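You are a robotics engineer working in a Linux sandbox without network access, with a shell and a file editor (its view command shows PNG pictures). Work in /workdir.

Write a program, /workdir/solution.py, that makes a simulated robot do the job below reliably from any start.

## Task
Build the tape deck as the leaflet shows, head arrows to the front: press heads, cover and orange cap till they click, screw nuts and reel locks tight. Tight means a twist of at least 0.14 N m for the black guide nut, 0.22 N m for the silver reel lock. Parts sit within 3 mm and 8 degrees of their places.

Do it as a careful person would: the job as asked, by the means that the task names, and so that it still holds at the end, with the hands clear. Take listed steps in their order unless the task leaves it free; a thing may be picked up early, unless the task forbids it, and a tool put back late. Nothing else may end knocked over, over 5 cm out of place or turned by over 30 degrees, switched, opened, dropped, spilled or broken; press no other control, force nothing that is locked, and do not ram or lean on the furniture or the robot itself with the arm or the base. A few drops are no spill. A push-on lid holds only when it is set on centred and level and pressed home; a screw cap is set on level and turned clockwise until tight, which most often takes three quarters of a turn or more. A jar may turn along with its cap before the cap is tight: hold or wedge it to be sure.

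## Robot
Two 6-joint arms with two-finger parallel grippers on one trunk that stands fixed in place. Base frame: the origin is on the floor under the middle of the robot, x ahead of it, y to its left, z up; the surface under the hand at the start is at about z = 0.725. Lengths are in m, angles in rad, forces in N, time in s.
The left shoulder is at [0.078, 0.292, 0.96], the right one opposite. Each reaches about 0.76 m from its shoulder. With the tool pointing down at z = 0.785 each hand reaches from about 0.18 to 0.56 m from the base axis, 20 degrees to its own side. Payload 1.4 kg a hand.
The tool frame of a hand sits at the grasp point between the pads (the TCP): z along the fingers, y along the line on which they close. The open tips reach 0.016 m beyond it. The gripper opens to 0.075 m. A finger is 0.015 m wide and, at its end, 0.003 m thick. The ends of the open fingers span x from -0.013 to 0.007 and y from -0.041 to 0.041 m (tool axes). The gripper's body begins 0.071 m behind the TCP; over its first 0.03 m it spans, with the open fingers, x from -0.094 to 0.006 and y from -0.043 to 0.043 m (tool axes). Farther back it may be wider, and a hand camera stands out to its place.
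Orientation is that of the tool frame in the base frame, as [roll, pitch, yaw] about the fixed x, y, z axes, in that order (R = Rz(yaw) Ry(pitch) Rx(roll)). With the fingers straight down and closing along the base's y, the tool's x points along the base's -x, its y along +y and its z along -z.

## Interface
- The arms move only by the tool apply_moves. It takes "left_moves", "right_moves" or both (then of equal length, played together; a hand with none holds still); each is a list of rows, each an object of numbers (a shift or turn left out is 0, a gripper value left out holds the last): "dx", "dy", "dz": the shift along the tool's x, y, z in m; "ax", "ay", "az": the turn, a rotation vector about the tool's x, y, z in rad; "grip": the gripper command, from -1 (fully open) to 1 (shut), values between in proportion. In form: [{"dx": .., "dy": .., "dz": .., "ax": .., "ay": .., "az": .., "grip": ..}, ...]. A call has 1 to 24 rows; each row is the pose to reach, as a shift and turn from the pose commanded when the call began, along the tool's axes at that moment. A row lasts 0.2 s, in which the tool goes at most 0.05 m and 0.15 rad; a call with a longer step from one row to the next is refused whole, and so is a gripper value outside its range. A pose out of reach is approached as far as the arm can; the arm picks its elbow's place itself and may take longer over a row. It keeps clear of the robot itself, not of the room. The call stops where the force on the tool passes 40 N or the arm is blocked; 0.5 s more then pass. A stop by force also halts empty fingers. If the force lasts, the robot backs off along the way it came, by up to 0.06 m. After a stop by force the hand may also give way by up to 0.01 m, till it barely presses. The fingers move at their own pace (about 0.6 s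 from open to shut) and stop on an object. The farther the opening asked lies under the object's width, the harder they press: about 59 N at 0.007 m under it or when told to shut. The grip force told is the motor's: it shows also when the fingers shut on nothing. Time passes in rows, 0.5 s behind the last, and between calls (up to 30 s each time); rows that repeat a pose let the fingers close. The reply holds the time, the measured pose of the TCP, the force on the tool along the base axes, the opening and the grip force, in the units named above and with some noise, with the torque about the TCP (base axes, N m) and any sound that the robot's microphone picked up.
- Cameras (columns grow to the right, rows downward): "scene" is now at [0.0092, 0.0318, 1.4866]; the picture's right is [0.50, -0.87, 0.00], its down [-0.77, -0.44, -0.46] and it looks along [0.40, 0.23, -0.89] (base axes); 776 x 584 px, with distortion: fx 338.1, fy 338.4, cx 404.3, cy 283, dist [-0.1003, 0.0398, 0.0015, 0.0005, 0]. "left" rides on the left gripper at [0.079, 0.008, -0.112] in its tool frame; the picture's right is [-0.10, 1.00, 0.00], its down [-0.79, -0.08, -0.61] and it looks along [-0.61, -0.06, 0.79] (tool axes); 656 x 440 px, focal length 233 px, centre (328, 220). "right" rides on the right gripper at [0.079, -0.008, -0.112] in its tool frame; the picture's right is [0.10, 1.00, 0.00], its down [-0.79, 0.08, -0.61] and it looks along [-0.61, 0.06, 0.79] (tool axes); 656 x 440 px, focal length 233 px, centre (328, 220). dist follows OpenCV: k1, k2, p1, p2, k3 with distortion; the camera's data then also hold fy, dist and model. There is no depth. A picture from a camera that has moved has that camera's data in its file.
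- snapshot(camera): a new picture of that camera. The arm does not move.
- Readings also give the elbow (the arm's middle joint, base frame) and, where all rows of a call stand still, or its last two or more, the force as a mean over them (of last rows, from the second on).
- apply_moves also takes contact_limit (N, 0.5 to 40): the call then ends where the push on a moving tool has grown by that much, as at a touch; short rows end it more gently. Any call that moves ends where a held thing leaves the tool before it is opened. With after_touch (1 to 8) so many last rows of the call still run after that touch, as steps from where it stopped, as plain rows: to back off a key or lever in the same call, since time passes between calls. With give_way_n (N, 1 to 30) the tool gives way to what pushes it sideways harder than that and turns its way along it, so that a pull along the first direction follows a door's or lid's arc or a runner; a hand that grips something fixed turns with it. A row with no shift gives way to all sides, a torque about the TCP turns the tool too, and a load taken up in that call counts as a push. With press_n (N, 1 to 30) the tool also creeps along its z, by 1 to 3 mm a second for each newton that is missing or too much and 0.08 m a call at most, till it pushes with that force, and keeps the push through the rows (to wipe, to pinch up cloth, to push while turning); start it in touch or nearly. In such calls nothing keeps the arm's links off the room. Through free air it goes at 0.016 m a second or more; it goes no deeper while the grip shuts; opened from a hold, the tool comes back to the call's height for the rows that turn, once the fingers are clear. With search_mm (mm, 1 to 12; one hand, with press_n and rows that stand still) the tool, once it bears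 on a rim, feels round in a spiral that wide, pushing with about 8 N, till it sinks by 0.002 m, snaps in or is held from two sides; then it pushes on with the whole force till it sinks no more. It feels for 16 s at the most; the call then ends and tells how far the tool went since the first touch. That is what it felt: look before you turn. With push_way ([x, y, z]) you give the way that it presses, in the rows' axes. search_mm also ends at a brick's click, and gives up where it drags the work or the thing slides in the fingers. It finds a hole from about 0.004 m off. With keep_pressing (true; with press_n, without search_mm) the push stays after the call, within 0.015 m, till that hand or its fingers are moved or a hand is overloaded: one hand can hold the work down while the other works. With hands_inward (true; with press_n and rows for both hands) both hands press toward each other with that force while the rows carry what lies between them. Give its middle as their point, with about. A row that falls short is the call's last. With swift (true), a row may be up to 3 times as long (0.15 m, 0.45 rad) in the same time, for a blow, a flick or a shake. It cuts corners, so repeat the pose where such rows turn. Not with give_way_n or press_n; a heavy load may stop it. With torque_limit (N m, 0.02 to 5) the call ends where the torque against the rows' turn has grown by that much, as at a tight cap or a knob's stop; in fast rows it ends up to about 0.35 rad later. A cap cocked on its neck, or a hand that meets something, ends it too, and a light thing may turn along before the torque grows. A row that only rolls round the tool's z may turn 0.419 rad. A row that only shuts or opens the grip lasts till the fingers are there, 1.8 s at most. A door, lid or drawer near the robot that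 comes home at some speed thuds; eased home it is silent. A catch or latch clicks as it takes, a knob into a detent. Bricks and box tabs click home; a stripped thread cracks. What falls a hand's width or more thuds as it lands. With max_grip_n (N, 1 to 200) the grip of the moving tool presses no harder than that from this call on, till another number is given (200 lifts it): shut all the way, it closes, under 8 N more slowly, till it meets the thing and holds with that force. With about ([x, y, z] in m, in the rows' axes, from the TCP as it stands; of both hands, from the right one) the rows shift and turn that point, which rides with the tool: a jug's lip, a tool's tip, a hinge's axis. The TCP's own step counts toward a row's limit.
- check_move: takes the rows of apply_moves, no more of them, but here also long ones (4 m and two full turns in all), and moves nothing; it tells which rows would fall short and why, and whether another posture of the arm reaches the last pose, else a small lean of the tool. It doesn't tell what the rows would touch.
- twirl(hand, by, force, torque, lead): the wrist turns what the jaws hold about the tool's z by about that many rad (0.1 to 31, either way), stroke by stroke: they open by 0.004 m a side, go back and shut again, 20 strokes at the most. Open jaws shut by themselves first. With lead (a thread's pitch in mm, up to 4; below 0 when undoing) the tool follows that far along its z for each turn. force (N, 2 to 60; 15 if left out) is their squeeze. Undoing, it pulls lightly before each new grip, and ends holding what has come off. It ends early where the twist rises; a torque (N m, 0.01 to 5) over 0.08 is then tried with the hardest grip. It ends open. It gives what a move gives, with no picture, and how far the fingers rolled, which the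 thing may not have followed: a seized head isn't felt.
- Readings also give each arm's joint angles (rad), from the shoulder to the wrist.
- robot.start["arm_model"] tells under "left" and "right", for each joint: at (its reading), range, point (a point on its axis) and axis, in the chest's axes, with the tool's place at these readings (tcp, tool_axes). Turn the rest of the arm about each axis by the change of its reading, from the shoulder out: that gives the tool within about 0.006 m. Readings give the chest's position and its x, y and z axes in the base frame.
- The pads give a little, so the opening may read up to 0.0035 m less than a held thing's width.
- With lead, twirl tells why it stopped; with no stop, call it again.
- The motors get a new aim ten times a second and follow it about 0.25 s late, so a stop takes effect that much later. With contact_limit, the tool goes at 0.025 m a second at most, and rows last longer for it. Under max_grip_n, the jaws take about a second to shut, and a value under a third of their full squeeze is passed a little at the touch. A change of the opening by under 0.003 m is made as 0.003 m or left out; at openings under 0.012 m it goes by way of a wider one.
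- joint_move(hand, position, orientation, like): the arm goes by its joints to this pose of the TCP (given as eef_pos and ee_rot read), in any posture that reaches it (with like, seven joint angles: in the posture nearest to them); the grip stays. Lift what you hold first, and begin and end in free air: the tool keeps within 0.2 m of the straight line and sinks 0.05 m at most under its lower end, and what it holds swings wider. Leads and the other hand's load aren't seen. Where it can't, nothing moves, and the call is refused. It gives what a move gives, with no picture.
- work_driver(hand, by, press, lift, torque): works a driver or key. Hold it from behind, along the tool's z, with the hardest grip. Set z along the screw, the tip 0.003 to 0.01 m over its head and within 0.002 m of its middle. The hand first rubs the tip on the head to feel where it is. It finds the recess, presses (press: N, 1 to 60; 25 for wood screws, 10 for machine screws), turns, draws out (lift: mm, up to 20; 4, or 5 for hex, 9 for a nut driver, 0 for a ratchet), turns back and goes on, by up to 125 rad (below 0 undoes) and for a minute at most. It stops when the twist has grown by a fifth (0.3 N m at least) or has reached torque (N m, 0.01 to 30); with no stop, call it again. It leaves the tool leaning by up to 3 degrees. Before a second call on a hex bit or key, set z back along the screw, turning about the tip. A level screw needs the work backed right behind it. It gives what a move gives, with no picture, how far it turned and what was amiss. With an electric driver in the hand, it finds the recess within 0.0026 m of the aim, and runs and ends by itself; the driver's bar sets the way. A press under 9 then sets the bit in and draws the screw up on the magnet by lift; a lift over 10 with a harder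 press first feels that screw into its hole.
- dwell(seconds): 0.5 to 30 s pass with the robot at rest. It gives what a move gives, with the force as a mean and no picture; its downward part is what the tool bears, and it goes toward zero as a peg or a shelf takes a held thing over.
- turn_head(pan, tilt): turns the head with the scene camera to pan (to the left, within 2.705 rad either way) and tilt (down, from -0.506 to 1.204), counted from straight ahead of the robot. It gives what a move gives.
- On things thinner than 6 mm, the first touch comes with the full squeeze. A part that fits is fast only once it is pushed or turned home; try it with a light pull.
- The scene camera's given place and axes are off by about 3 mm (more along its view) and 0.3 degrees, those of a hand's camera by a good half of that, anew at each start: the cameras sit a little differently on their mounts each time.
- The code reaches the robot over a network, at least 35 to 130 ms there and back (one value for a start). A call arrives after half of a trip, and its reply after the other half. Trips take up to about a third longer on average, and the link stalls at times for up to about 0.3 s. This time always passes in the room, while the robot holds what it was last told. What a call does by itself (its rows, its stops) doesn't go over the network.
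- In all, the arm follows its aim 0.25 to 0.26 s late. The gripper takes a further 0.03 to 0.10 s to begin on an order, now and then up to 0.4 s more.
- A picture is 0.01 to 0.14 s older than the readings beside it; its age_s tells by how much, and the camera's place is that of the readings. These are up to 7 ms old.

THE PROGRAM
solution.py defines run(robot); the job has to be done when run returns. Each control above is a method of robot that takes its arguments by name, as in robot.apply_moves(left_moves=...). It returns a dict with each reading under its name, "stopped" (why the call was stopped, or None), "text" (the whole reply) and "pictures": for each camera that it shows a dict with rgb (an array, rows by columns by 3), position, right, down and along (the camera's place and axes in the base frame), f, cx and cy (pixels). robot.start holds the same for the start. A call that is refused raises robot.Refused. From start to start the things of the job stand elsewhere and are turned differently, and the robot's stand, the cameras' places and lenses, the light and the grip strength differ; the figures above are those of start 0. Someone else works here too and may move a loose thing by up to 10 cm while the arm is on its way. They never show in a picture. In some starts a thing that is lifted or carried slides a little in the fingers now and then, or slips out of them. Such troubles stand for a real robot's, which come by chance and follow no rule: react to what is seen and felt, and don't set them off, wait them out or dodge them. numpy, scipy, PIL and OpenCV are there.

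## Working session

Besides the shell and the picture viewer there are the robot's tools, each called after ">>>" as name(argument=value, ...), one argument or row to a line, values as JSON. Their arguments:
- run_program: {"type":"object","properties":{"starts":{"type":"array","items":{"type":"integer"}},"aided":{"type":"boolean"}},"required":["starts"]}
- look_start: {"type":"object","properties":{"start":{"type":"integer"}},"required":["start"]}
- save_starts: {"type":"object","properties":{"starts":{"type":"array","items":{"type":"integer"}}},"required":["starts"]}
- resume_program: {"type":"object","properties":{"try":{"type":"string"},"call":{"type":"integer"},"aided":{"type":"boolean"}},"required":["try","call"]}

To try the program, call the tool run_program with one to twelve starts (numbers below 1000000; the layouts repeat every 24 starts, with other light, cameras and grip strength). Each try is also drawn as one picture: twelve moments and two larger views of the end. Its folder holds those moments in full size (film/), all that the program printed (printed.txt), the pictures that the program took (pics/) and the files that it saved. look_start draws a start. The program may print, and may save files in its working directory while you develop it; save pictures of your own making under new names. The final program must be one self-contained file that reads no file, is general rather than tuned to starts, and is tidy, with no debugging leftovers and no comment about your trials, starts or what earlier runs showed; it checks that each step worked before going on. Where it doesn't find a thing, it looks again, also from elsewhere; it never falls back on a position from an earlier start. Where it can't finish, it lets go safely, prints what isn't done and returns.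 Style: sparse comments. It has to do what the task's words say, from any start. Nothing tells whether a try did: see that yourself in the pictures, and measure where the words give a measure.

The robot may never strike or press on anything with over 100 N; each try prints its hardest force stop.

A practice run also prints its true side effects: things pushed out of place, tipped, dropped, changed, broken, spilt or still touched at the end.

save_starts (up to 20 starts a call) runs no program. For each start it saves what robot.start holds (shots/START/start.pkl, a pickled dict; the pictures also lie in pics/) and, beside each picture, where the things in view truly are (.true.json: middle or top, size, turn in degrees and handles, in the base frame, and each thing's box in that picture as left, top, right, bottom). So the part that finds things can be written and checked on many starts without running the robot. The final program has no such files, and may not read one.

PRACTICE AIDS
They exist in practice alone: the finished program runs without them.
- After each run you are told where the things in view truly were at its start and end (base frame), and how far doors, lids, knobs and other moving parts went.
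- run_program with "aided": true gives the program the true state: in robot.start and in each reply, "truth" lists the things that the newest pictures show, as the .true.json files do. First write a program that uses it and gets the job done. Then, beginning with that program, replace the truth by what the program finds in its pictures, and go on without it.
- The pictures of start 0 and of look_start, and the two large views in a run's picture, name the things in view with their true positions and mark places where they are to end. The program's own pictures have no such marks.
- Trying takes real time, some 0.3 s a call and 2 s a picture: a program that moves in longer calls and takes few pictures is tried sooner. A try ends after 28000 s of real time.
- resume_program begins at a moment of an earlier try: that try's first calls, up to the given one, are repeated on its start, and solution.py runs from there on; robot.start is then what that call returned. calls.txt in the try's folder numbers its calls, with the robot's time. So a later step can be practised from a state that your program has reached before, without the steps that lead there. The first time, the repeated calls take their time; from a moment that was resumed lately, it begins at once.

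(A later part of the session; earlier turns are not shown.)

>>> run_program(
  starts=[19,10,12,13,0,9,1],
  aided=true,
)

```text
start 19: the program ran to its end; ended at 109 s after 75 calls; force stops 0; side effects: none; picture: runs/010_start19/film.png
truly, at the start (base frame, m): bare tape deck middle [0.51, 0.27, 0.784], turned -90.0 degrees; brass spacer middle [0.252, 0.41, 0.73], turned -156.0 degrees; guide roller middle [0.332, 0.614, 0.733], turned 100.0 degrees; brass spacer middle [0.414, 0.074, 0.742], turned -141.0 degrees; guide roller middle [0.31, -0.079, 0.733], turned -2.0 degrees; capstan sleeve middle [0.453, 0.058, 0.748], turned -90.0 degrees; rubber pinch roller middle [0.453, 0.007, 0.744], turned -90.0 degrees; full silver reel middle [0.605, 0.538, 0.748], turned -90.0 degrees; empty gold reel middle [0.605, 0.002, 0.748], turned -90.0 degrees; black guide nut middle [0.398, 0.591, 0.743], turned -90.0 degrees; silver reel lock middle [0.446, 0.57, 0.744], turned -151.0 degrees; black guide nut middle [0.398, -0.051, 0.743], turned -90.0 degrees; silver reel lock middle [0.455, -0.052, 0.744], turned -90.0 degrees; black erase head middle [0.51, 0.537, 0.747], turned -78.0 degrees; red record head middle [0.51, 0.589, 0.747], turned -105.0 degrees; green playback head middle [0.51, 0.485, 0.747], turned -82.0 degrees
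truly, at the end (base frame, m): bare tape deck middle [0.51, 0.27, 0.784], turned -90.0 degrees; brass spacer middle [0.252, 0.41, 0.73], turned -156.0 degrees; guide roller middle [0.332, 0.614, 0.733], turned 100.0 degrees; brass spacer middle [0.414, 0.074, 0.742], turned -141.0 degrees; guide roller middle [0.31, -0.079, 0.733], turned -2.0 degrees; capstan sleeve middle [0.453, 0.058, 0.748], turned -90.0 degrees; rubber pinch roller middle [0.453, 0.007, 0.744], turned -90.0 degrees; full silver reel middle [0.605, 0.538, 0.748], turned -90.0 degrees; empty gold reel middle [0.605, 0.002, 0.748], turned -90.0 degrees; black guide nut middle [0.398, 0.591, 0.743], turned -90.0 degrees; silver reel lock middle [0.446, 0.57, 0.744], turned -151.0 degrees; black guide nut middle [0.398, -0.051, 0.743], turned -90.0 degrees; silver reel lock middle [0.455, -0.052, 0.744], turned -90.0 degrees; black erase head middle [0.51, 0.537, 0.747], turned -78.0 degrees; red record head middle [0.51, 0.589, 0.747], turned -105.0 degrees; green playback head middle [0.51, 0.485, 0.747], turned -82.0 degrees

start 10: the program ran to its end; ended at 175 s after 95 calls; force stops 0; side effects: none; picture: runs/010_start10/film.png
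truly, at the start (base frame, m): bare tape deck middle [0.51, 0.27, 0.784], turned -90.0 degrees; guide roller middle [0.335, 0.481, 0.733], turned 76.0 degrees; brass spacer middle [0.256, 0.01, 0.73], turned 140.0 degrees; guide roller middle [0.33, -0.055, 0.733], turned -5.0 degrees; capstan sleeve middle [0.453, 0.058, 0.748], turned -90.0 degrees; rubber pinch roller middle [0.453, 0.007, 0.744], turned -90.0 degrees; full silver reel middle [0.605, 0.538, 0.748], turned -90.0 degrees; empty gold reel middle [0.605, 0.002, 0.748], turned -90.0 degrees; black guide nut middle [0.394, 0.581, 0.743], turned -100.0 degrees; silver reel lock middle [0.455, 0.592, 0.744], turned -90.0 degrees; black guide nut middle [0.398, -0.051, 0.743], turned -90.0 degrees; silver reel lock middle [0.455, -0.052, 0.744], turned -90.0 degrees; black erase head middle [0.51, 0.537, 0.747], turned -78.0 degrees; red record head middle [0.51, 0.589, 0.747], turned -105.0 degrees; green playback head middle [0.51, 0.485, 0.747], turned -82.0 degrees; head cover middle [0.511, 0.002, 0.751], turned -90.0 degrees
truly, at the end (base frame, m): bare tape deck middle [0.51, 0.27, 0.784], turned -90.0 degrees; guide roller middle [0.335, 0.481, 0.733], turned 76.0 degrees; brass spacer middle [0.256, 0.01, 0.73], turned 140.0 degrees; guide roller middle [0.33, -0.055, 0.733], turned -5.0 degrees; capstan sleeve middle [0.453, 0.058, 0.748], turned -90.0 degrees; rubber pinch roller middle [0.453, 0.007, 0.744], turned -90.0 degrees; full silver reel middle [0.605, 0.538, 0.748], turned -90.0 degrees; empty gold reel middle [0.605, 0.002, 0.748], turned -90.0 degrees; black guide nut middle [0.394, 0.581, 0.743], turned -100.0 degrees; silver reel lock middle [0.455, 0.592, 0.744], turned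 -90.0 degrees; black guide nut middle [0.398, -0.051, 0.743], turned -90.0 degrees; silver reel lock middle [0.455, -0.052, 0.744], turned -90.0 degrees; black erase head middle [0.44, 0.33, 0.804], turned -95.0 degrees; red record head middle [0.437, 0.286, 0.805], turned -89.0 degrees; green playback head middle [0.441, 0.262, 0.807], turned -95.0 degrees; head cover middle [0.506, 0.3, 0.801], turned -86.0 degrees

start 12: the program ran to its end; ended at 135 s after 69 calls; force stops 0; side effects: none; picture: runs/010_start12/film.png
truly, at the start (base frame, m): bare tape deck middle [0.51, 0.27, 0.784], turned -90.0 degrees; brass spacer middle [0.372, 0.52, 0.742], turned -153.0 degrees; guide roller middle [0.32, 0.623, 0.733], turned 146.0 degrees; brass spacer middle [0.327, -0.117, 0.73], turned 52.0 degrees; guide roller middle [0.3, 0.007, 0.733], turned -112.0 degrees; capstan sleeve middle [0.464, 0.044, 0.748], turned 38.0 degrees; rubber pinch roller middle [0.453, 0.007, 0.744], turned -90.0 degrees; full silver reel middle [0.605, 0.538, 0.748], turned -90.0 degrees; empty gold reel middle [0.605, 0.002, 0.748], turned -90.0 degrees; black guide nut middle [0.398, 0.591, 0.743], turned -90.0 degrees; silver reel lock middle [0.455, 0.592, 0.744], turned -90.0 degrees; black guide nut middle [0.398, -0.051, 0.743], turned -90.0 degrees; silver reel lock middle [0.455, -0.052, 0.744], turned -90.0 degrees; black erase head middle [0.51, 0.537, 0.747], turned -78.0 degrees; red record head middle [0.51, 0.589, 0.747], turned -105.0 degrees; green playback head middle [0.51, 0.485, 0.747], turned -82.0 degrees
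truly, at the end (base frame, m): bare tape deck middle [0.51, 0.27, 0.784], turned -90.0 degrees; brass spacer middle [0.372, 0.52, 0.742], turned -153.0 degrees; brass spacer middle [0.327, -0.117, 0.73], turned 52.0 degrees; guide roller middle [0.3, 0.007, 0.733], turned -112.0 degrees; capstan sleeve middle [0.452, 0.214, 0.804], turned 119.0 degrees; rubber pinch roller middle [0.511, 0.184, 0.801], turned 172.0 degrees; full silver reel middle [0.605, 0.538, 0.748], turned -90.0 degrees; empty gold reel middle [0.605, 0.002, 0.748], turned -90.0 degrees; black guide nut middle [0.398, 0.591, 0.743], turned -90.0 degrees; silver reel lock middle [0.455, 0.592, 0.744], turned -90.0 degrees; black guide nut middle [0.398, -0.051, 0.743], turned -90.0 degrees; silver reel lock middle [0.455, -0.052, 0.744], turned -90.0 degrees; black erase head middle [0.51, 0.537, 0.747], turned -78.0 degrees; red record head middle [0.51, 0.589, 0.747], turned -105.0 degrees; green playback head middle [0.51, 0.485, 0.747], turned -82.0 degrees; head cover middle [0.511, 0.002, 0.751], turned -90.0 degrees

start 13: the program ran to its end; ended at 347 s after 172 calls; force stops 0; side effects: none; picture: runs/010_start13/film.png
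truly, at the start (base frame, m): bare tape deck middle [0.51, 0.27, 0.784], turned -90.0 degrees; brass spacer middle [0.308, 0.64, 0.73], turned 87.0 degrees; guide roller middle [0.315, 0.443, 0.733], turned -134.0 degrees; brass spacer middle [0.365, -0.095, 0.73], turned 75.0 degrees; guide roller middle [0.352, 0.074, 0.733], turned 160.0 degrees; capstan sleeve middle [0.453, 0.058, 0.748], turned -90.0 degrees; rubber pinch roller middle [0.453, 0.007, 0.744], turned -90.0 degrees; full silver reel middle [0.605, 0.538, 0.748], turned -90.0 degrees; empty gold reel middle [0.605, 0.002, 0.748], turned -90.0 degrees; black guide nut middle [0.398, 0.591, 0.743], turned -90.0 degrees; silver reel lock middle [0.455, 0.592, 0.744], turned -90.0 degrees; black guide nut middle [0.398, -0.051, 0.743], turned -90.0 degrees; silver reel lock middle [0.455, -0.052, 0.744], turned -90.0 degrees; black erase head middle [0.51, 0.537, 0.747], turned -78.0 degrees; red record head middle [0.51, 0.589, 0.747], turned -105.0 degrees; green playback head middle [0.51, 0.485, 0.747], turned -82.0 degrees
truly, at the end (base frame, m): bare tape deck middle [0.51, 0.269, 0.784], turned -90.0 degrees; brass spacer middle [0.438, 0.4, 0.792], turned 51.0 degrees; guide roller middle [0.574, 0.253, 0.8], turned 132.0 degrees; brass spacer middle [0.365, -0.095, 0.73], turned 75.0 degrees; guide roller middle [0.352, 0.074, 0.733], turned 160.0 degrees; capstan sleeve middle [0.453, 0.058, 0.748], turned -90.0 degrees; rubber pinch roller middle [0.453, 0.007, 0.744], turned -90.0 degrees; full silver reel middle [0.605, 0.538, 0.748], turned -90.0 degrees; empty gold reel middle [0.605, 0.002, 0.748], turned -90.0 degrees; black guide nut middle [0.438, 0.4, 0.824], turned -174.0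 degrees; silver reel lock middle [0.455, 0.592, 0.744], turned -90.0 degrees; black guide nut middle [0.398, -0.051, 0.743], turned -90.0 degrees; silver reel lock middle [0.455, -0.052, 0.744], turned -90.0 degrees; black erase head middle [0.51, 0.537, 0.747], turned -78.0 degrees; red record head middle [0.51, 0.589, 0.747], turned -105.0 degrees; green playback head middle [0.51, 0.485, 0.747], turned -82.0 degrees

start 0: the program ran to its end; ended at 297 s after 145 calls; force stops 0; side effects: none; picture: runs/010_start0/film.png
truly, at the start (base frame, m): bare tape deck middle [0.51, 0.27, 0.784], turned -90.0 degrees; brass spacer middle [0.293, 0.45, 0.73], turned -158.0 degrees; guide roller middle [0.316, 0.558, 0.733], turned -145.0 degrees; brass spacer middle [0.324, 0.001, 0.73], turned -128.0 degrees; guide roller middle [0.309, -0.069, 0.733], turned 176.0 degrees; capstan sleeve middle [0.453, 0.058, 0.748], turned -90.0 degrees; rubber pinch roller middle [0.453, 0.007, 0.744], turned -90.0 degrees; full silver reel middle [0.605, 0.538, 0.748], turned -90.0 degrees; empty gold reel middle [0.605, 0.002, 0.748], turned -90.0 degrees; black guide nut middle [0.386, 0.584, 0.743], turned 160.0 degrees; silver reel lock middle [0.455, 0.592, 0.744], turned -90.0 degrees; black guide nut middle [0.398, -0.051, 0.743], turned -90.0 degrees; silver reel lock middle [0.455, -0.052, 0.744], turned -90.0 degrees; black erase head middle [0.51, 0.537, 0.747], turned -78.0 degrees; red record head middle [0.51, 0.589, 0.747], turned -105.0 degrees; green playback head middle [0.51, 0.485, 0.747], turned -82.0 degrees
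truly, at the end (base frame, m): bare tape deck middle [0.51, 0.27, 0.784], turned -90.0 degrees; brass spacer middle [0.293, 0.45, 0.73], turned -158.0 degrees; guide roller middle [0.316, 0.558, 0.733], turned -145.0 degrees; brass spacer middle [0.473, 0.142, 0.792], turned -112.0 degrees; guide roller middle [0.439, 0.14, 0.795], turned 92.0 degrees; capstan sleeve middle [0.453, 0.058, 0.748], turned -90.0 degrees; rubber pinch roller middle [0.453, 0.007, 0.744], turned -90.0 degrees; full silver reel middle [0.605, 0.538, 0.748], turned -90.0 degrees; empty gold reel middle [0.605, 0.002, 0.748], turned -90.0 degrees; black guide nut middle [0.386, 0.584, 0.743], turned 160.0 degrees; silver reel lock middle [0.455, 0.592, 0.744], turned -90.0 degrees; black guide nut middle [0.473, 0.164, 0.793], turned -73.0 degrees; silver reel lock middle [0.455, -0.052, 0.744], turned -90.0 degrees; black erase head middle [0.51, 0.537, 0.747], turned -78.0 degrees; red record head middle [0.51, 0.589, 0.747], turned -105.0 degrees; green playback head middle [0.51, 0.485, 0.747], turned -82.0 degrees

start 9: the program ran to its end; ended at 167 s after 89 calls; force stops 0; side effects: none; picture: runs/010_start9/film.png
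truly, at the start (base frame, m): bare tape deck middle [0.51, 0.32, 0.784], turned -90.0 degrees; brass spacer middle [0.203, 0.603, 0.73], turned 70.0 degrees; guide roller middle [0.33, 0.602, 0.733], turned -5.0 degrees; brass spacer middle [0.371, 0.088, 0.742], turned -132.0 degrees; guide roller middle [0.318, 0.119, 0.733], turned 171.0 degrees; capstan sleeve middle [0.453, 0.108, 0.748], turned -90.0 degrees; rubber pinch roller middle [0.453, 0.057, 0.744], turned -90.0 degrees; full silver reel middle [0.605, 0.588, 0.748], turned -90.0 degrees; empty gold reel middle [0.605, 0.052, 0.748], turned -90.0 degrees; black guide nut middle [0.398, 0.641, 0.743], turned -90.0 degrees; silver reel lock middle [0.455, 0.642, 0.744], turned -90.0 degrees; black guide nut middle [0.398, -0.001, 0.743], turned -90.0 degrees; silver reel lock middle [0.455, -0.002, 0.744], turned -90.0 degrees; black erase head middle [0.51, 0.587, 0.747], turned -78.0 degrees; red record head middle [0.51, 0.624, 0.747], turned 175.0 degrees; green playback head middle [0.51, 0.535, 0.747], turned -82.0 degrees
truly, at the end (base frame, m): bare tape deck middle [0.51, 0.32, 0.784], turned -90.0 degrees; brass spacer middle [0.371, 0.088, 0.742], turned -132.0 degrees; guide roller middle [0.318, 0.119, 0.733], turned 171.0 degrees; capstan sleeve middle [0.453, 0.108, 0.748], turned -90.0 degrees; rubber pinch roller middle [0.453, 0.057, 0.744], turned -90.0 degrees; full silver reel middle [0.594, 0.582, 0.748], turned -90.0 degrees; empty gold reel middle [0.605, 0.052, 0.748], turned -90.0 degrees; black guide nut middle [0.398, 0.641, 0.743], turned -90.0 degrees; silver reel lock middle [0.594, 0.367, 0.794], turned -137.0 degrees; black guide nut middle [0.398, -0.001, 0.743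], turned -90.0 degrees; silver reel lock middle [0.455, -0.002, 0.744], turned -90.0 degrees; black erase head middle [0.51, 0.587, 0.747], turned -78.0 degrees; red record head middle [0.51, 0.624, 0.747], turned 175.0 degrees; green playback head middle [0.51, 0.535, 0.747], turned -82.0 degrees; head cover middle [0.511, 0.052, 0.751], turned -90.0 degrees; orange roller cap middle [0.453, 0.56, 0.743], turned -90.0 degrees

start 1: the program ran to its end; ended at 228 s after 125 calls; force stops 0; side effects: none; picture: runs/010_start1/film.png
truly, at the start (base frame, m): bare tape deck middle [0.51, 0.27, 0.784], turned -90.0 degrees; brass spacer middle [0.376, 0.509, 0.742], turned 116.0 degrees; guide roller middle [0.319, 0.615, 0.733], turned -6.0 degrees; brass spacer middle [0.408, -0.009, 0.742], turned -150.0 degrees; guide roller middle [0.324, -0.045, 0.733], turned -148.0 degrees; capstan sleeve middle [0.453, 0.058, 0.748], turned -90.0 degrees; rubber pinch roller middle [0.453, 0.007, 0.744], turned -90.0 degrees; full silver reel middle [0.605, 0.538, 0.748], turned -90.0 degrees; empty gold reel middle [0.605, 0.002, 0.748], turned -90.0 degrees; black guide nut middle [0.398, 0.591, 0.743], turned -90.0 degrees; silver reel lock middle [0.455, 0.592, 0.744], turned -90.0 degrees; black guide nut middle [0.398, -0.051, 0.743], turned -90.0 degrees; silver reel lock middle [0.455, -0.052, 0.744], turned -90.0 degrees; black erase head middle [0.499, 0.538, 0.747], turned 1.0 degrees; red record head middle [0.51, 0.589, 0.747], turned -105.0 degrees; green playback head middle [0.51, 0.485, 0.747], turned -82.0 degrees
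truly, at the end (base frame, m): bare tape deck middle [0.51, 0.271, 0.784], turned -90.0 degrees; brass spacer middle [0.376, 0.51, 0.742], turned 116.0 degrees; guide roller middle [0.319, 0.615, 0.733], turned -6.0 degrees; brass spacer middle [0.408, -0.008, 0.742], turned -150.0 degrees; guide roller middle [0.324, -0.045, 0.733], turned -148.0 degrees; capstan sleeve middle [0.453, 0.059, 0.748], turned -90.0 degrees; rubber pinch roller middle [0.453, 0.008, 0.744], turned -90.0 degrees; full silver reel middle [0.605, 0.539, 0.748], turned -90.0 degrees; empty gold reel middle [0.555, 0.188, 0.81], turned -135.0 degrees; black guide nut middle [0.398, 0.592, 0.743], turned -90.0 degrees; silver reel lock middle [0.455, 0.593, 0.744], turned -90.0 degrees; black guide nut middle [0.398, -0.05, 0.743], turned -90.0 degrees; silver reel lock middle [0.575, 0.158, 0.816], turned 159.0 degrees; black erase head middle [0.499, 0.539, 0.747], turned 1.0 degrees; red record head middle [0.51, 0.59, 0.747], turned -105.0 degrees; green playback head middle [0.51, 0.486, 0.747], turned -82.0 degrees
```

```bash
cd /workdir; cat runs/010_start19/out.txt | cut -c1-130 | tail -72
```

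```text
3 layout 19
5 arrive [-0.7 -1.3  0.9] [ 0.08  0.73 -0.89  0.67  0.26  0.01] [-0.3  0.4  1.6]
6     wait [-0.7 -1.2  0.9] [ 0.07  0.73 -0.89  0.67  0.26  0.02] [0.2 0.  0.4]
7     wait [-0.8 -1.2  0.8] [ 0.07  0.75 -0.95  0.71  0.26  0.02] [0.  0.4 1. ]
8     wait [-0.8 -1.2  0.8] [ 0.07  0.75 -0.95  0.71  0.26  0.02] [0.  0.  1.4]
9 step(0, 0, -2) [-0.7 -1.5  1.8] [ 0.11  0.77 -0.75  0.49  0.26 -0.02] [ 1.1 -0.5  1.4]
10     wait [-0.7 -1.5  1.8] [ 0.11  0.77 -0.75  0.49  0.26 -0.02] [0.7 0.8 1. ]
11     wait [-0.7 -1.4  1.7] [ 0.1   0.77 -0.76  0.51  0.26 -0.  ] [-0.2 -0.3  0.8]
12 step(2, 0, 0) [-2.  -0.9  0.2] [ 0.01  0.78 -1.17  0.68  0.32  0.09] [-4.6 -0.6 -1. ]
13     wait [-1.9 -0.9  0.2] [ 0.01  0.76 -1.13  0.67  0.32  0.09] [-3.4 -0.1 -0.7]
14     wait [-1.8 -0.9  0.3] [ 0.01  0.74 -1.08  0.63  0.32  0.09] [-3.   0.1 -0.8]
15 step(-1, 0, 0) [-0.8 -0.9  0.3] [ 0.01  0.5  -0.69  0.48  0.32  0.09] [-2.2  0.9 -0.3]
16     wait [-0.8 -0.8  0.2] [-0.01  0.49 -0.71  0.5   0.32  0.1 ] [-2.2 -0.2  0.6]
17     wait [-0.8 -0.8  0.2] [-0.01  0.49 -0.71  0.5   0.32  0.1 ] [-1.4 -1.1  0.1]
18 step(0, 0, 3) [-2.  -1.2 -2.2] [ 0.05  0.39 -1.13  0.75  0.32  0.05] [-1.3  0.3 -1.1]
19     wait [-2.  -1.2 -2.2] [ 0.05  0.39 -1.13  0.75  0.32  0.05] [-1.1  0.2 -0.9]
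20     wait [-1.9 -1.2 -2.2] [ 0.05  0.36 -1.1   0.73  0.32  0.05] [-1.1 -0.5 -1.1]
21 step(0, 1.5, 0) [-1.4 -1.8 -1.5] [ 0.11  0.39 -0.96  0.69  0.32 -0.14] [-0.3 -0.6 -0.3]
22     wait [-1.4 -1.8 -1.5] [ 0.11  0.39 -0.96  0.69  0.32 -0.14] [-0.6 -0.5 -1.4]
23     wait [-1.4 -1.7 -1.5] [ 0.1   0.39 -0.96  0.68  0.32 -0.12] [-0.4  0.1 -0.5]
24 step(-3, -3, 0) [-0.6 -0.4 -2.6] [-0.06 -0.09 -0.48  0.45  0.32  0.15] [ 4.7 -0.6  0.6]
25     wait [-0.9 -0.3 -2.6] [-0.08 -0.02 -0.6   0.5   0.32  0.17] [ 2.5 -0.2 -0.9]
26     wait [-0.9 -0.3 -2.6] [-0.08 -0.02 -0.6   0.5   0.32  0.17] [ 2.7 -0.3  0.2]
27 step(0, 0, -2) rest1 [-0.9 -0.6 -1.1] [-0.01 -0.07 -0.18  0.02  0.26  0.1 ] [ 3.1  0.5 -0.4]
28     wait [-1.  -0.6 -1.1] [-0.01 -0.05 -0.22  0.04  0.26  0.1 ] [ 3.7  0.4 -0.7]
29 step(2, 0, 0) rest1 [-2.3 -0.6 -0.6] [-0.01  0.4  -0.81  0.3   0.26  0.1 ] [-9.1  0.3 -2.1]
30     wait [-1.5 -0.6 -0.1] [-0.03  0.47 -0.76  0.41  0.32  0.13] [-2.8 -0.5 -0.7]
31 step(-1, 0, 0) rest1 [-0.5 -0.6 -0.1] [-0.03  0.23 -0.38  0.26  0.32  0.13] [1.3 0.  0.3]
32     wait [-0.5 -0.7 -0.1] [-0.02  0.23 -0.38  0.26  0.32  0.11] [0.5 0.8 1.1]
33 step(0, 0, 3) rest1 [-1.7 -0.5 -2.6] [-0.05  0.12 -0.82  0.53  0.32  0.14] [-2.6  0.2 -1.6]
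34     wait [-1.6 -0.4 -2.6] [-0.07  0.1  -0.79  0.52  0.32  0.1 ] [-0.7  0.3 -0.7]
35 step(0, 1.5, 0) rest1 [-1.1 -1.3 -2.1] [ 0.05  0.06 -0.6   0.43  0.32 -0.02] [-1.1  0.8 -0.8]
36     wait [-1.1 -1.3 -2.1] [ 0.05  0.06 -0.6   0.43  0.32 -0.02] [-0.3  0.2 -0.8]
37 step(-3, -3, 0) rest1 [ 0.3  0.7 -1.7] [-0.22 -0.26  0.    0.14  0.32  0.25] [ 3.  -0.7  0.5]
38     wait [ 0.3  0.6 -1.7] [-0.21 -0.26  0.    0.14  0.32  0.24] [3.  0.9 0.4]
39 step(0, 0, -2) rest3 [ 0.1  0.6 -0.4] [-0.21 -0.04 -0.03  0.07  0.32  0.19] [ 2.2  0.6 -0.1]
40     wait [ 0.1  0.6 -0.4] [-0.21 -0.04 -0.03  0.07  0.32  0.19] [ 2.7 -0.2  1. ]
41 step(2, 0, 0) rest3 [-1.8  0.5 -0.4] [-0.2   0.29 -0.59  0.18  0.32  0.17] [-2.  -0.1 -0.2]
42     wait [-1.8  0.4 -0.4] [-0.18  0.41 -0.75  0.35  0.32  0.16] [-2.7 -0.1 -0.8]
43 step(-1, 0, 0) rest3 [-0.7  0.4 -0.3] [-0.18  0.15 -0.32  0.17  0.32  0.16] [-0.7 -0.1 -1.1]
44     wait [-0.7  0.4 -0.3] [-0.18  0.15 -0.32  0.17  0.32  0.16] [-1.9 -0.1 -0.1]
45 step(0, 0, 3) rest3 [-0.7  0.4 -2.7] [-0.14 -0.06 -0.54  0.49  0.21  0.11] [-0.4  0.  -0.9]
46     wait [-0.7  0.4 -2.7] [-0.14 -0.06 -0.54  0.49  0.21  0.11] [-0.8 -0.4 -0.3]
47 step(0, 1.5, 0) rest3 [-0.9 -0.4 -2.6] [-0.04  0.11 -0.77  0.67  0.21 -0.06] [-0.5 -0.5 -1.7]
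48     wait [-0.9 -0.4 -2.6] [-0.04  0.11 -0.77  0.67  0.21 -0.06] [ 1.7 -0.5 -0.6]
49 step(-3, -3, 0) rest3 [ 0.7  0.5 -2.3] [-0.15 -0.38  0.05  0.21  0.21  0.13] [2.9 0.9 1.1]
50     wait [ 0.6  0.5 -2.3] [-0.15 -0.35  0.01  0.23  0.21  0.13] [3.  1.3 0.2]
51 up [-0.8  0.3 -3.2] [-0.17 -0.29 -0.34  0.23  0.32  0.15] [-8.2  0.  -2.8]
52 down pace 1 [-0.2 -0.1  0.6] [-0.1  -0.05  0.2  -0.26  0.32  0.2 ] [4.8 0.1 1.3]
53 down pace 1 [ 0.9 -0.4  2.5] [-0.06  0.17  0.36 -0.24  0.32  0.21] [0.9 0.8 1.3]
54 down pace 1 [0.4 0.  2.6] [-0.08  0.42 -0.01 -0.01  0.2   0.1 ] [ 0.7 -0.2  0.1]
55 down pace 1 [ 0.2 -0.2  3.3] [-0.04  0.4   0.18 -0.28  0.2   0.14] [0.5 0.6 1. ]
56 up [-1.9  0.  -4.4] [-0.08 -0.18 -0.82  0.48  0.21  0.06] [-2.5 -0.1 -1.7]
57 down pace 3 [0.7 0.1 1.9] [-0.09  0.    0.45 -0.34  0.2   0.13] [ 3.3 -0.3  2.2]
58 down pace 3 [-0.   0.1  1.5] [-0.09  0.23  0.01 -0.06  0.2   0.13] [ 2.1 -0.1  1.1]
59 down pace 3 [-0.4  0.3  3.5] [-0.1   0.59 -0.07 -0.17  0.15  0.07] [-0.4  0.4  1.2]
60 down pace 3 [ 0.6 -0.1  3.6] [-0.06  0.43  0.21 -0.24  0.2   0.1 ] [-2.2  0.4  2.8]
61 up [-1.  -0.4 -3.6] [-0.02 -0.26 -0.48  0.34  0.21  0.11] [-4.7  0.3 -2.7]
62 down pace 8 [-0.4 -0.1  0.2] [-0.07 -0.13  0.22 -0.31  0.21  0.09] [ 3.6 -0.2  1.7]
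63 down pace 8 [-1.2 -0.3  0.6] [-0.04  0.19 -0.19 -0.12  0.21  0.06] [ 2.3 -0.3  0.6]
64 down pace 8 [-0.6 -0.1  3. ] [-0.06  0.56 -0.15 -0.12  0.2   0.09] [ 2.2 -0.3  0.9]
65 down pace 8 [-0.6  0.6  2.7] [-0.17  0.56 -0.22 -0.05  0.2   0.08] [-8.1 -0.2 -0.1]
66 dither 2 [-0.29 -0.1   0.64] [ 0.06  0.09 -0.   -0.09 -0.09  0.03] [1.8 0.1 0.7]
67 dither 2 [-0.85  0.5   0.2 ] [-0.06  0.09 -0.12 -0.08 -0.02  0.04] [-2.   0.1 -0.9]
68 dither 2 [0.2  0.28 1.05] [-0.01  0.23 -0.09  0.09 -0.09 -0.03] [ 0.5  0.5 -0.5]
69 dither 2 [ 1.    0.22 -0.01] [ 0.02 -0.24  0.38 -0.14 -0.09  0.13] [1.5 0.3 0.3]
70 dither 2 [-0.22  0.14 -0.64] [ 0.02 -0.15  0.06 -0.08 -0.03  0.19] [-0.2  0.3  0.6]
71 dither 4 [ 0.28  0.66 -0.77] [-0.08 -0.39  0.39 -0.29 -0.03  0.1 ] [ 0.4 -0.1 -0.1]
72 dither 4 [-0.44 -0.2  -1.87] [-0.   -0.1  -0.3   0.28  0.03 -0.2 ] [ 1.2  0.2 -1. ]
73 dither 4 [-0.19 -0.01  0.3 ] [-0.03  0.17 -0.19  0.13  0.09  0.07] [0.3 0.  0.3]
74 dither 4 [-0.24  0.25  0.21] [-0.01  0.18 -0.22  0.15 -0.02  0.11] [-1.7  0.7 -0.8]
75 dither 4 [-0.66  0.64 -1.22] [-0.11 -0.07 -0.2   0.1   0.04  0.02] [ 0.9  0.7 -0.6]
```

```bash
cd /workdir; for s in 10 12; do grep -vE "look (above|at|gripped|deck|survey)|moved" runs/010_start$s/out.txt | cut -c1-330; done
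```

```text
3 layout 10
14 cal [-0.01 -0.02  0.26  0.72 -0.45  1.37] [ 6.35  2.61  0.83 -0.    0.85  0.83]
14 == 0 black erase head cost 38.87 pitch 10.0 [ 27.4   64.57 -35.69 -39.54  -2.3  -16.56] [  3.98  31.16  11.65 -53.8   -0.35  -5.29]
18   at [-0.59 -0.4  -1.92 -0.13  0.07 -0.07] [1.3 0.6 0.7]
20   gripped 17.1 58.0
21   truth [-0.45 -1.05  0.25 -0.01  0.  ]
23   look hover 373 0.9 0.74 [ 0.2   0.62  0.23 -0.08 -0.05  0.19]
23   truth-model [-0.03 -0.05  1.21 -0.38  1.  ]
25   look hover 333 0.9 0.39 [ 0.2   0.43  0.04  0.01 -0.02  0.09]
25   truth-seat [ 0.  -1.   7.5 -0.   1. ] [ 0.38 -1.11  8.28  0.2  -0.11 -0.06]
27   start [-0.86 -0.36  6.61  0.1   0.2   0.06]
28    !! apply_moves stopped in row 10 (left hand): it sank and bears again, or is held from two sides; the commanded pose is now the measured one {'the left tool went since the first touch': [-0.0011, 0.0012, -0.0058], 'heard': 'snap', 'stopped in row 10 (left hand)': 'it sank and bears again, or is held from two sides; the com
28   SEARCH 4.4 ["left joints allow a turn about the tool's z of: [1.92, -2.269]", 'the left tool went since the first touch: [-0.0011, 0.0012, -0.0058]', 'heard: snap', 'stopped in row 10 (left hand): it sank and bears again, or is held from two sides; the commanded pose is now the measured one'] [-2.4   0.2   0.2   0.33  0.37 
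29   look searched 319 0.9 0.71 [ 0.23 -0.27 -0.01  0.01 -0.01 -0.07]
29   truth-seat [-2.   0.   0.5 -0.   1. ]
30   relax [-2.47  0.01  0.89  0.34  0.47 -0.04] [-1.47 -0.22 -6.65]
33   look after 381 0.89 0.29 [-0.28 -0.12 -0.19 -0.05  0.05 -0.01]
33   FINAL black erase head [-2.   0.   0.5 -0.   0. ]
33 == 1 red record head cost 46.81 pitch 15.0 [ 33.1   68.5  -43.73 -35.91 -10.62 -48.52] [ -0.38  26.84  18.61 -61.44   0.59  -1.04]
37   at [-2.41 -2.14 -0.7  -0.26  0.54 -0.12] [-3.9 -2.8  0.7]
39   gripped 16.9 57.7
40   truth [ 0.14 -2.01 -0.54 -0.97  0.  ]
42   look hover 375 0.87 0.29 [-0.1   0.39  0.15  0.03 -0.    0.06]
42   truth-model [-0.2  -0.4  -0.12 -0.9   1.  ]
44   look hover 322 0.88 1.3 [ 0.54  0.42  0.33  0.02 -0.1   0.09]
44   truth-seat [-3.  -1.  11.5 -0.   1. ] [-3.26 -0.55 11.28  0.13  0.82  0.29]
46   start [-4.87  0.09  6.14  0.1   1.06 -0.06]
47    !! apply_moves None {'the left tool went since the first touch': [0.0003, -0.0011, -0.0005]}
47   SEARCH 17.6 ["left joints allow a turn about the tool's z of: [2.094, -2.094]", 'the left tool went since the first touch: [0.0003, -0.0011, -0.0005]'] [-4.57 -3.16  4.13  1.98 -1.2   0.48] [-2.87  0.11 10.38]
48   look searched 308 0.85 5.06 [ 0.04  1.91  0.6   0.25 -0.04  0.15]
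48   truth-seat [-4.  -1.   5.5 -0.   3. ]
49   relax [-5.96 -4.93  5.44  1.68 -0.93  0.32] [-2.09  1.38  0.77]
52   look after 336 0.89 0.17 [-0.24  0.   -0.18  0.    0.05  0.03]
52   FINAL red record head [-7.  -8.   3.5  5.  24. ]
52 == 2 green playback head cost 34.87 pitch 5.0 [ 21.49  64.51 -35.31 -35.13  -0.85 -14.9 ] [ -4.65  35.58   4.72 -46.35   0.72   3.17]
56   at [-1.8  -1.14 -5.05 -0.11  0.33  0.11] [ 3.1  1.  -0.1]
58   gripped 17.2 58.0
59   truth [-0.68 -0.4   0.31 -0.99  1.  ]
61   look hover 291 0.91 1.14 [ 0.49  1.05  0.38  0.09 -0.09  0.13]
61   truth-model [-0.63 -0.19  0.27 -0.94  1.  ]
63   look hover 269 0.88 3.68 [-0.08 -2.11  0.08 -0.1  -0.01 -0.22]
63   truth-seat [ 0.  -7.   8.5 -1.   1. ] [-0.2  -6.09  8.04 -0.99 -0.   -0.35]
65   start [-0.84 -5.05  7.76 -1.03  0.15 -0.07]
66    !! apply_moves None {'the left tool went since the first touch': [0.0007, -0.0002, 0.0002]}
66   SEARCH 17.5 ["left joints allow a turn about the tool's z of: [2.094, -1.92]", 'the left tool went since the first touch: [0.0007, -0.0002, 0.0002]'] [ 0.13 -7.43  6.78 -0.57  2.17  0.05] [-1.87 -1.51 10.18]
67   look searched 240 0.81 4.67 [ 0.15  0.79  0.88  0.01 -0.02  0.14]
67   truth-seat [ 0.  -6.   8.5 -1.   2. ]
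68   relax [-0.02 -6.54  8.41 -0.21  2.03  0.33] [ 2.64 -0.35  4.69]
69   relax [-0.03 -6.44  8.79 -0.09  2.03  0.34] [ 2.29 -0.34  2.19]
72   look after 306 0.86 2.39 [-0.06 -0.93 -0.65 -0.03  0.02 -0.18]
72   FINAL green playback head [-1.  -8.   3.5 -1.  19. ]
72 == 3 head cover cost 62.79 pitch 20.0 [-32.19  67.68 -43.48 -36.29 -16.3  -57.48] [  2.63  30.36  10.95 -41.46 -19.49 -94.09]
77   at [ 2.87  0.56 -3.87  0.43 -0.54 -0.08] [ 0.4 -1.1 -0.6]
79   gripped 37.4 57.5
80   truth [-0.73  1.18 -0.79  0.01  1.  ]
82   look hover 178 0.81 2.13 [ 0.14 -0.54  0.36  0.07 -0.2  -0.18]
82   truth-model [-2.83 -2.89  0.77 -0.3   1.  ]
84   look hover 175 0.78 3.67 [ 0.26 -1.04  0.73 -0.05 -0.16 -0.14]
84   truth-seat [ 5. -3. 20. -0.  2.] [ 4.12 -2.71 20.28 -1.06 -1.78 -0.21]
86   start [ 4.59 -0.91 18.09 -0.81 -1.2  -0.03]
87    !! apply_moves stopped in row 10 (left hand): it sank and bears again, or is held from two sides; the commanded pose is now the measured one {'the left tool went since the first touch': [0.002, 0.0032, -0.0065], 'stopped in row 10 (left hand)': 'it sank and bears again, or is held from two sides; the commanded pose is now 
87   SEARCH 13.6 ["left joints allow a turn about the tool's z of: [0.349, -3.84]", 'the left tool went since the first touch: [0.002, 0.0032, -0.0065]', 'stopped in row 10 (left hand): it sank and bears again, or is held from two sides; the commanded pose is now the measured one'] [ 6.55  1.15 12.94 -1.62 -4.28  1.07] [-0.42  0
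88   look searched 165 0.76 1.48 [-0.11  0.74 -0.44  0.08  0.01  0.06]
88   truth-seat [ 9. -1. 14. -0. 11.]
89   relax [ 3.63  2.2  23.78 -1.4  -3.25  1.09] [-0.85 -0.13 -2.86]
92   look after 211 0.82 0.68 [ 0.17  0.27 -0.29  0.05 -0.02  0.  ]
92   FINAL head cover [ 64.   0.  -6.   4. 180.]
95   look end 275 0.87 0.88 [-0.39  0.6   0.14  0.04  0.03  0.08]
3 layout 12
14 cal [ 0.06 -0.4   0.45 -0.6  -1.01 -3.03] [ 1.73  1.7  -1.41  0.18  0.55  0.58]
14 == 4 capstan sleeve cost 27.97 pitch 0.0 [-37.17  65.2  -35.51 -29.22   0.95 -52.23] [-12.75  46.03 -12.46 -33.1    0.95   3.4 ]
18   at [ 0.66 -0.52 -2.08  0.18  0.21 -0.02] [-3.3  3.5  0.9]
20   gripped 12.0 50.3
21   truth [-1.22  0.64  0.08 -0.02  0.  ]
24   look hover 339 0.86 1.79 [-0.13 -0.92  0.12  0.18 -0.1  -0.12]
24   truth-model [-0.89 -0.75  1.82 -0.64  1.  ]
26   look hover 319 0.87 0.67 [ 0.06 -0.5  -0.04  0.06 -0.05 -0.07]
26   truth-seat [  -1.    1.   28. -152.    1.] [-0.38  0.53 27.39  0.11 -0.11  0.09]
28   start [ 0.22 -1.34 24.17 -0.31  0.09 -0.07]
29    !! apply_moves None {'the left tool went since the first touch': [0.0002, -0.0001, 0.0001]}
29   SEARCH 19.2 ["left joints allow a turn about the tool's z of: [2.094, -1.92]", 'the left tool went since the first touch: [0.0002, -0.0001, 0.0001]'] [-0.84 -1.78 -1.09  0.02  3.48  0.19] [-1.71  0.06  7.77]
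30   look searched 273 0.86 4.77 [-0.07  1.77  0.68  0.09  0.08  0.23]
30   truth-seat [  -2.    0.   -0. -151.    2.]
31   relax [-1.03 -0.37 -0.12  0.39  3.52  0.41] [0.1  1.16 5.63]
32   relax [-0.93 -0.29  0.48  0.39  3.52  0.41] [-0.41  0.68  2.32]
35   look after 299 0.85 4.32 [ 0.8   0.67 -0.86  0.03 -0.13  0.1 ]
35   FINAL capstan sleeve [  -2.    0.   -0. -151.    0.]
35 == 5 rubber pinch roller cost 37.05 pitch 0.0 [-41.97  66.29 -36.53 -29.1    0.79 -66.93] [-11.8   39.79  -0.68 -38.44   0.79  30.2 ]
40   at [-0.2   1.12 -1.32 -0.    0.29 -0.14] [-2.5  2.9  0.6]
42   gripped 26.4 49.5
43   truth [-2.37  1.54 -0.01  0.06  0.  ]
46   look hover 301 0.95 1.41 [ 0.24 -0.33 -0.03  0.18 -0.07 -0.08]
46   truth-model [-2.61 -0.39  2.84 -0.01  2.  ]
48   look hover 269 0.96 0.51 [-0.1  -0.69 -0.    0.01  0.01 -0.06]
48   truth-seat [  1.  -1.  24. 127.   1.] [ 1.62 -0.92 24.83  0.    0.1   0.06]
50   start [ 1.59  0.29 24.91 -0.04 -0.01  0.09]
51    !! apply_moves None {'the left tool went since the first touch': [0.0007, -0.0004, -0.0002]}
51   SEARCH 17.6 ["left joints allow a turn about the tool's z of: [2.618, -1.396]", 'the left tool went since the first touch: [0.0007, -0.0004, -0.0002]'] [ 2.64 -1.97 23.31  0.36  1.6   0.  ] [-0.5   0.42  8.17]
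52   look searched 260 0.94 6.54 [0.09 2.19 0.54 0.15 0.06 0.24]
52   truth-seat [  2.  -1.  24. 127.   1.]
53   relax [ 2.57 -0.48 24.33  0.97  1.52  0.22] [1.45 1.81 4.41]
54   relax [ 2.57 -0.59 24.43  0.97  1.52  0.22] [-2.25  2.15  2.26]
57   look after 327 0.95 2.14 [ 0.57  0.64 -0.6   0.05 -0.08  0.09]
57   FINAL rubber pinch roller [ 85. -22.  -1. -98.  90.]
57 == 6 orange roller cap cost 29.52 pitch 0.0 [ 27.88  61.64 -27.27 -33.83   0.71   3.04] [-14.83  39.49  -3.87 -35.07   0.71   3.23]
61   at [-0.3  -1.03 -1.29 -0.21  0.16  0.11] [-2.  -1.   0.4]
63   gripped 0.0 34.1
64   truth None
66   look hover 292 0.86 0.43 [ 0.44  0.42  0.02  0.08 -0.09  0.06]
66   truth-model None
66 LOST
69   look end 343 0.93 2.05 [-0.48 -1.02  0.15 -0.14  0.07 -0.18]
```

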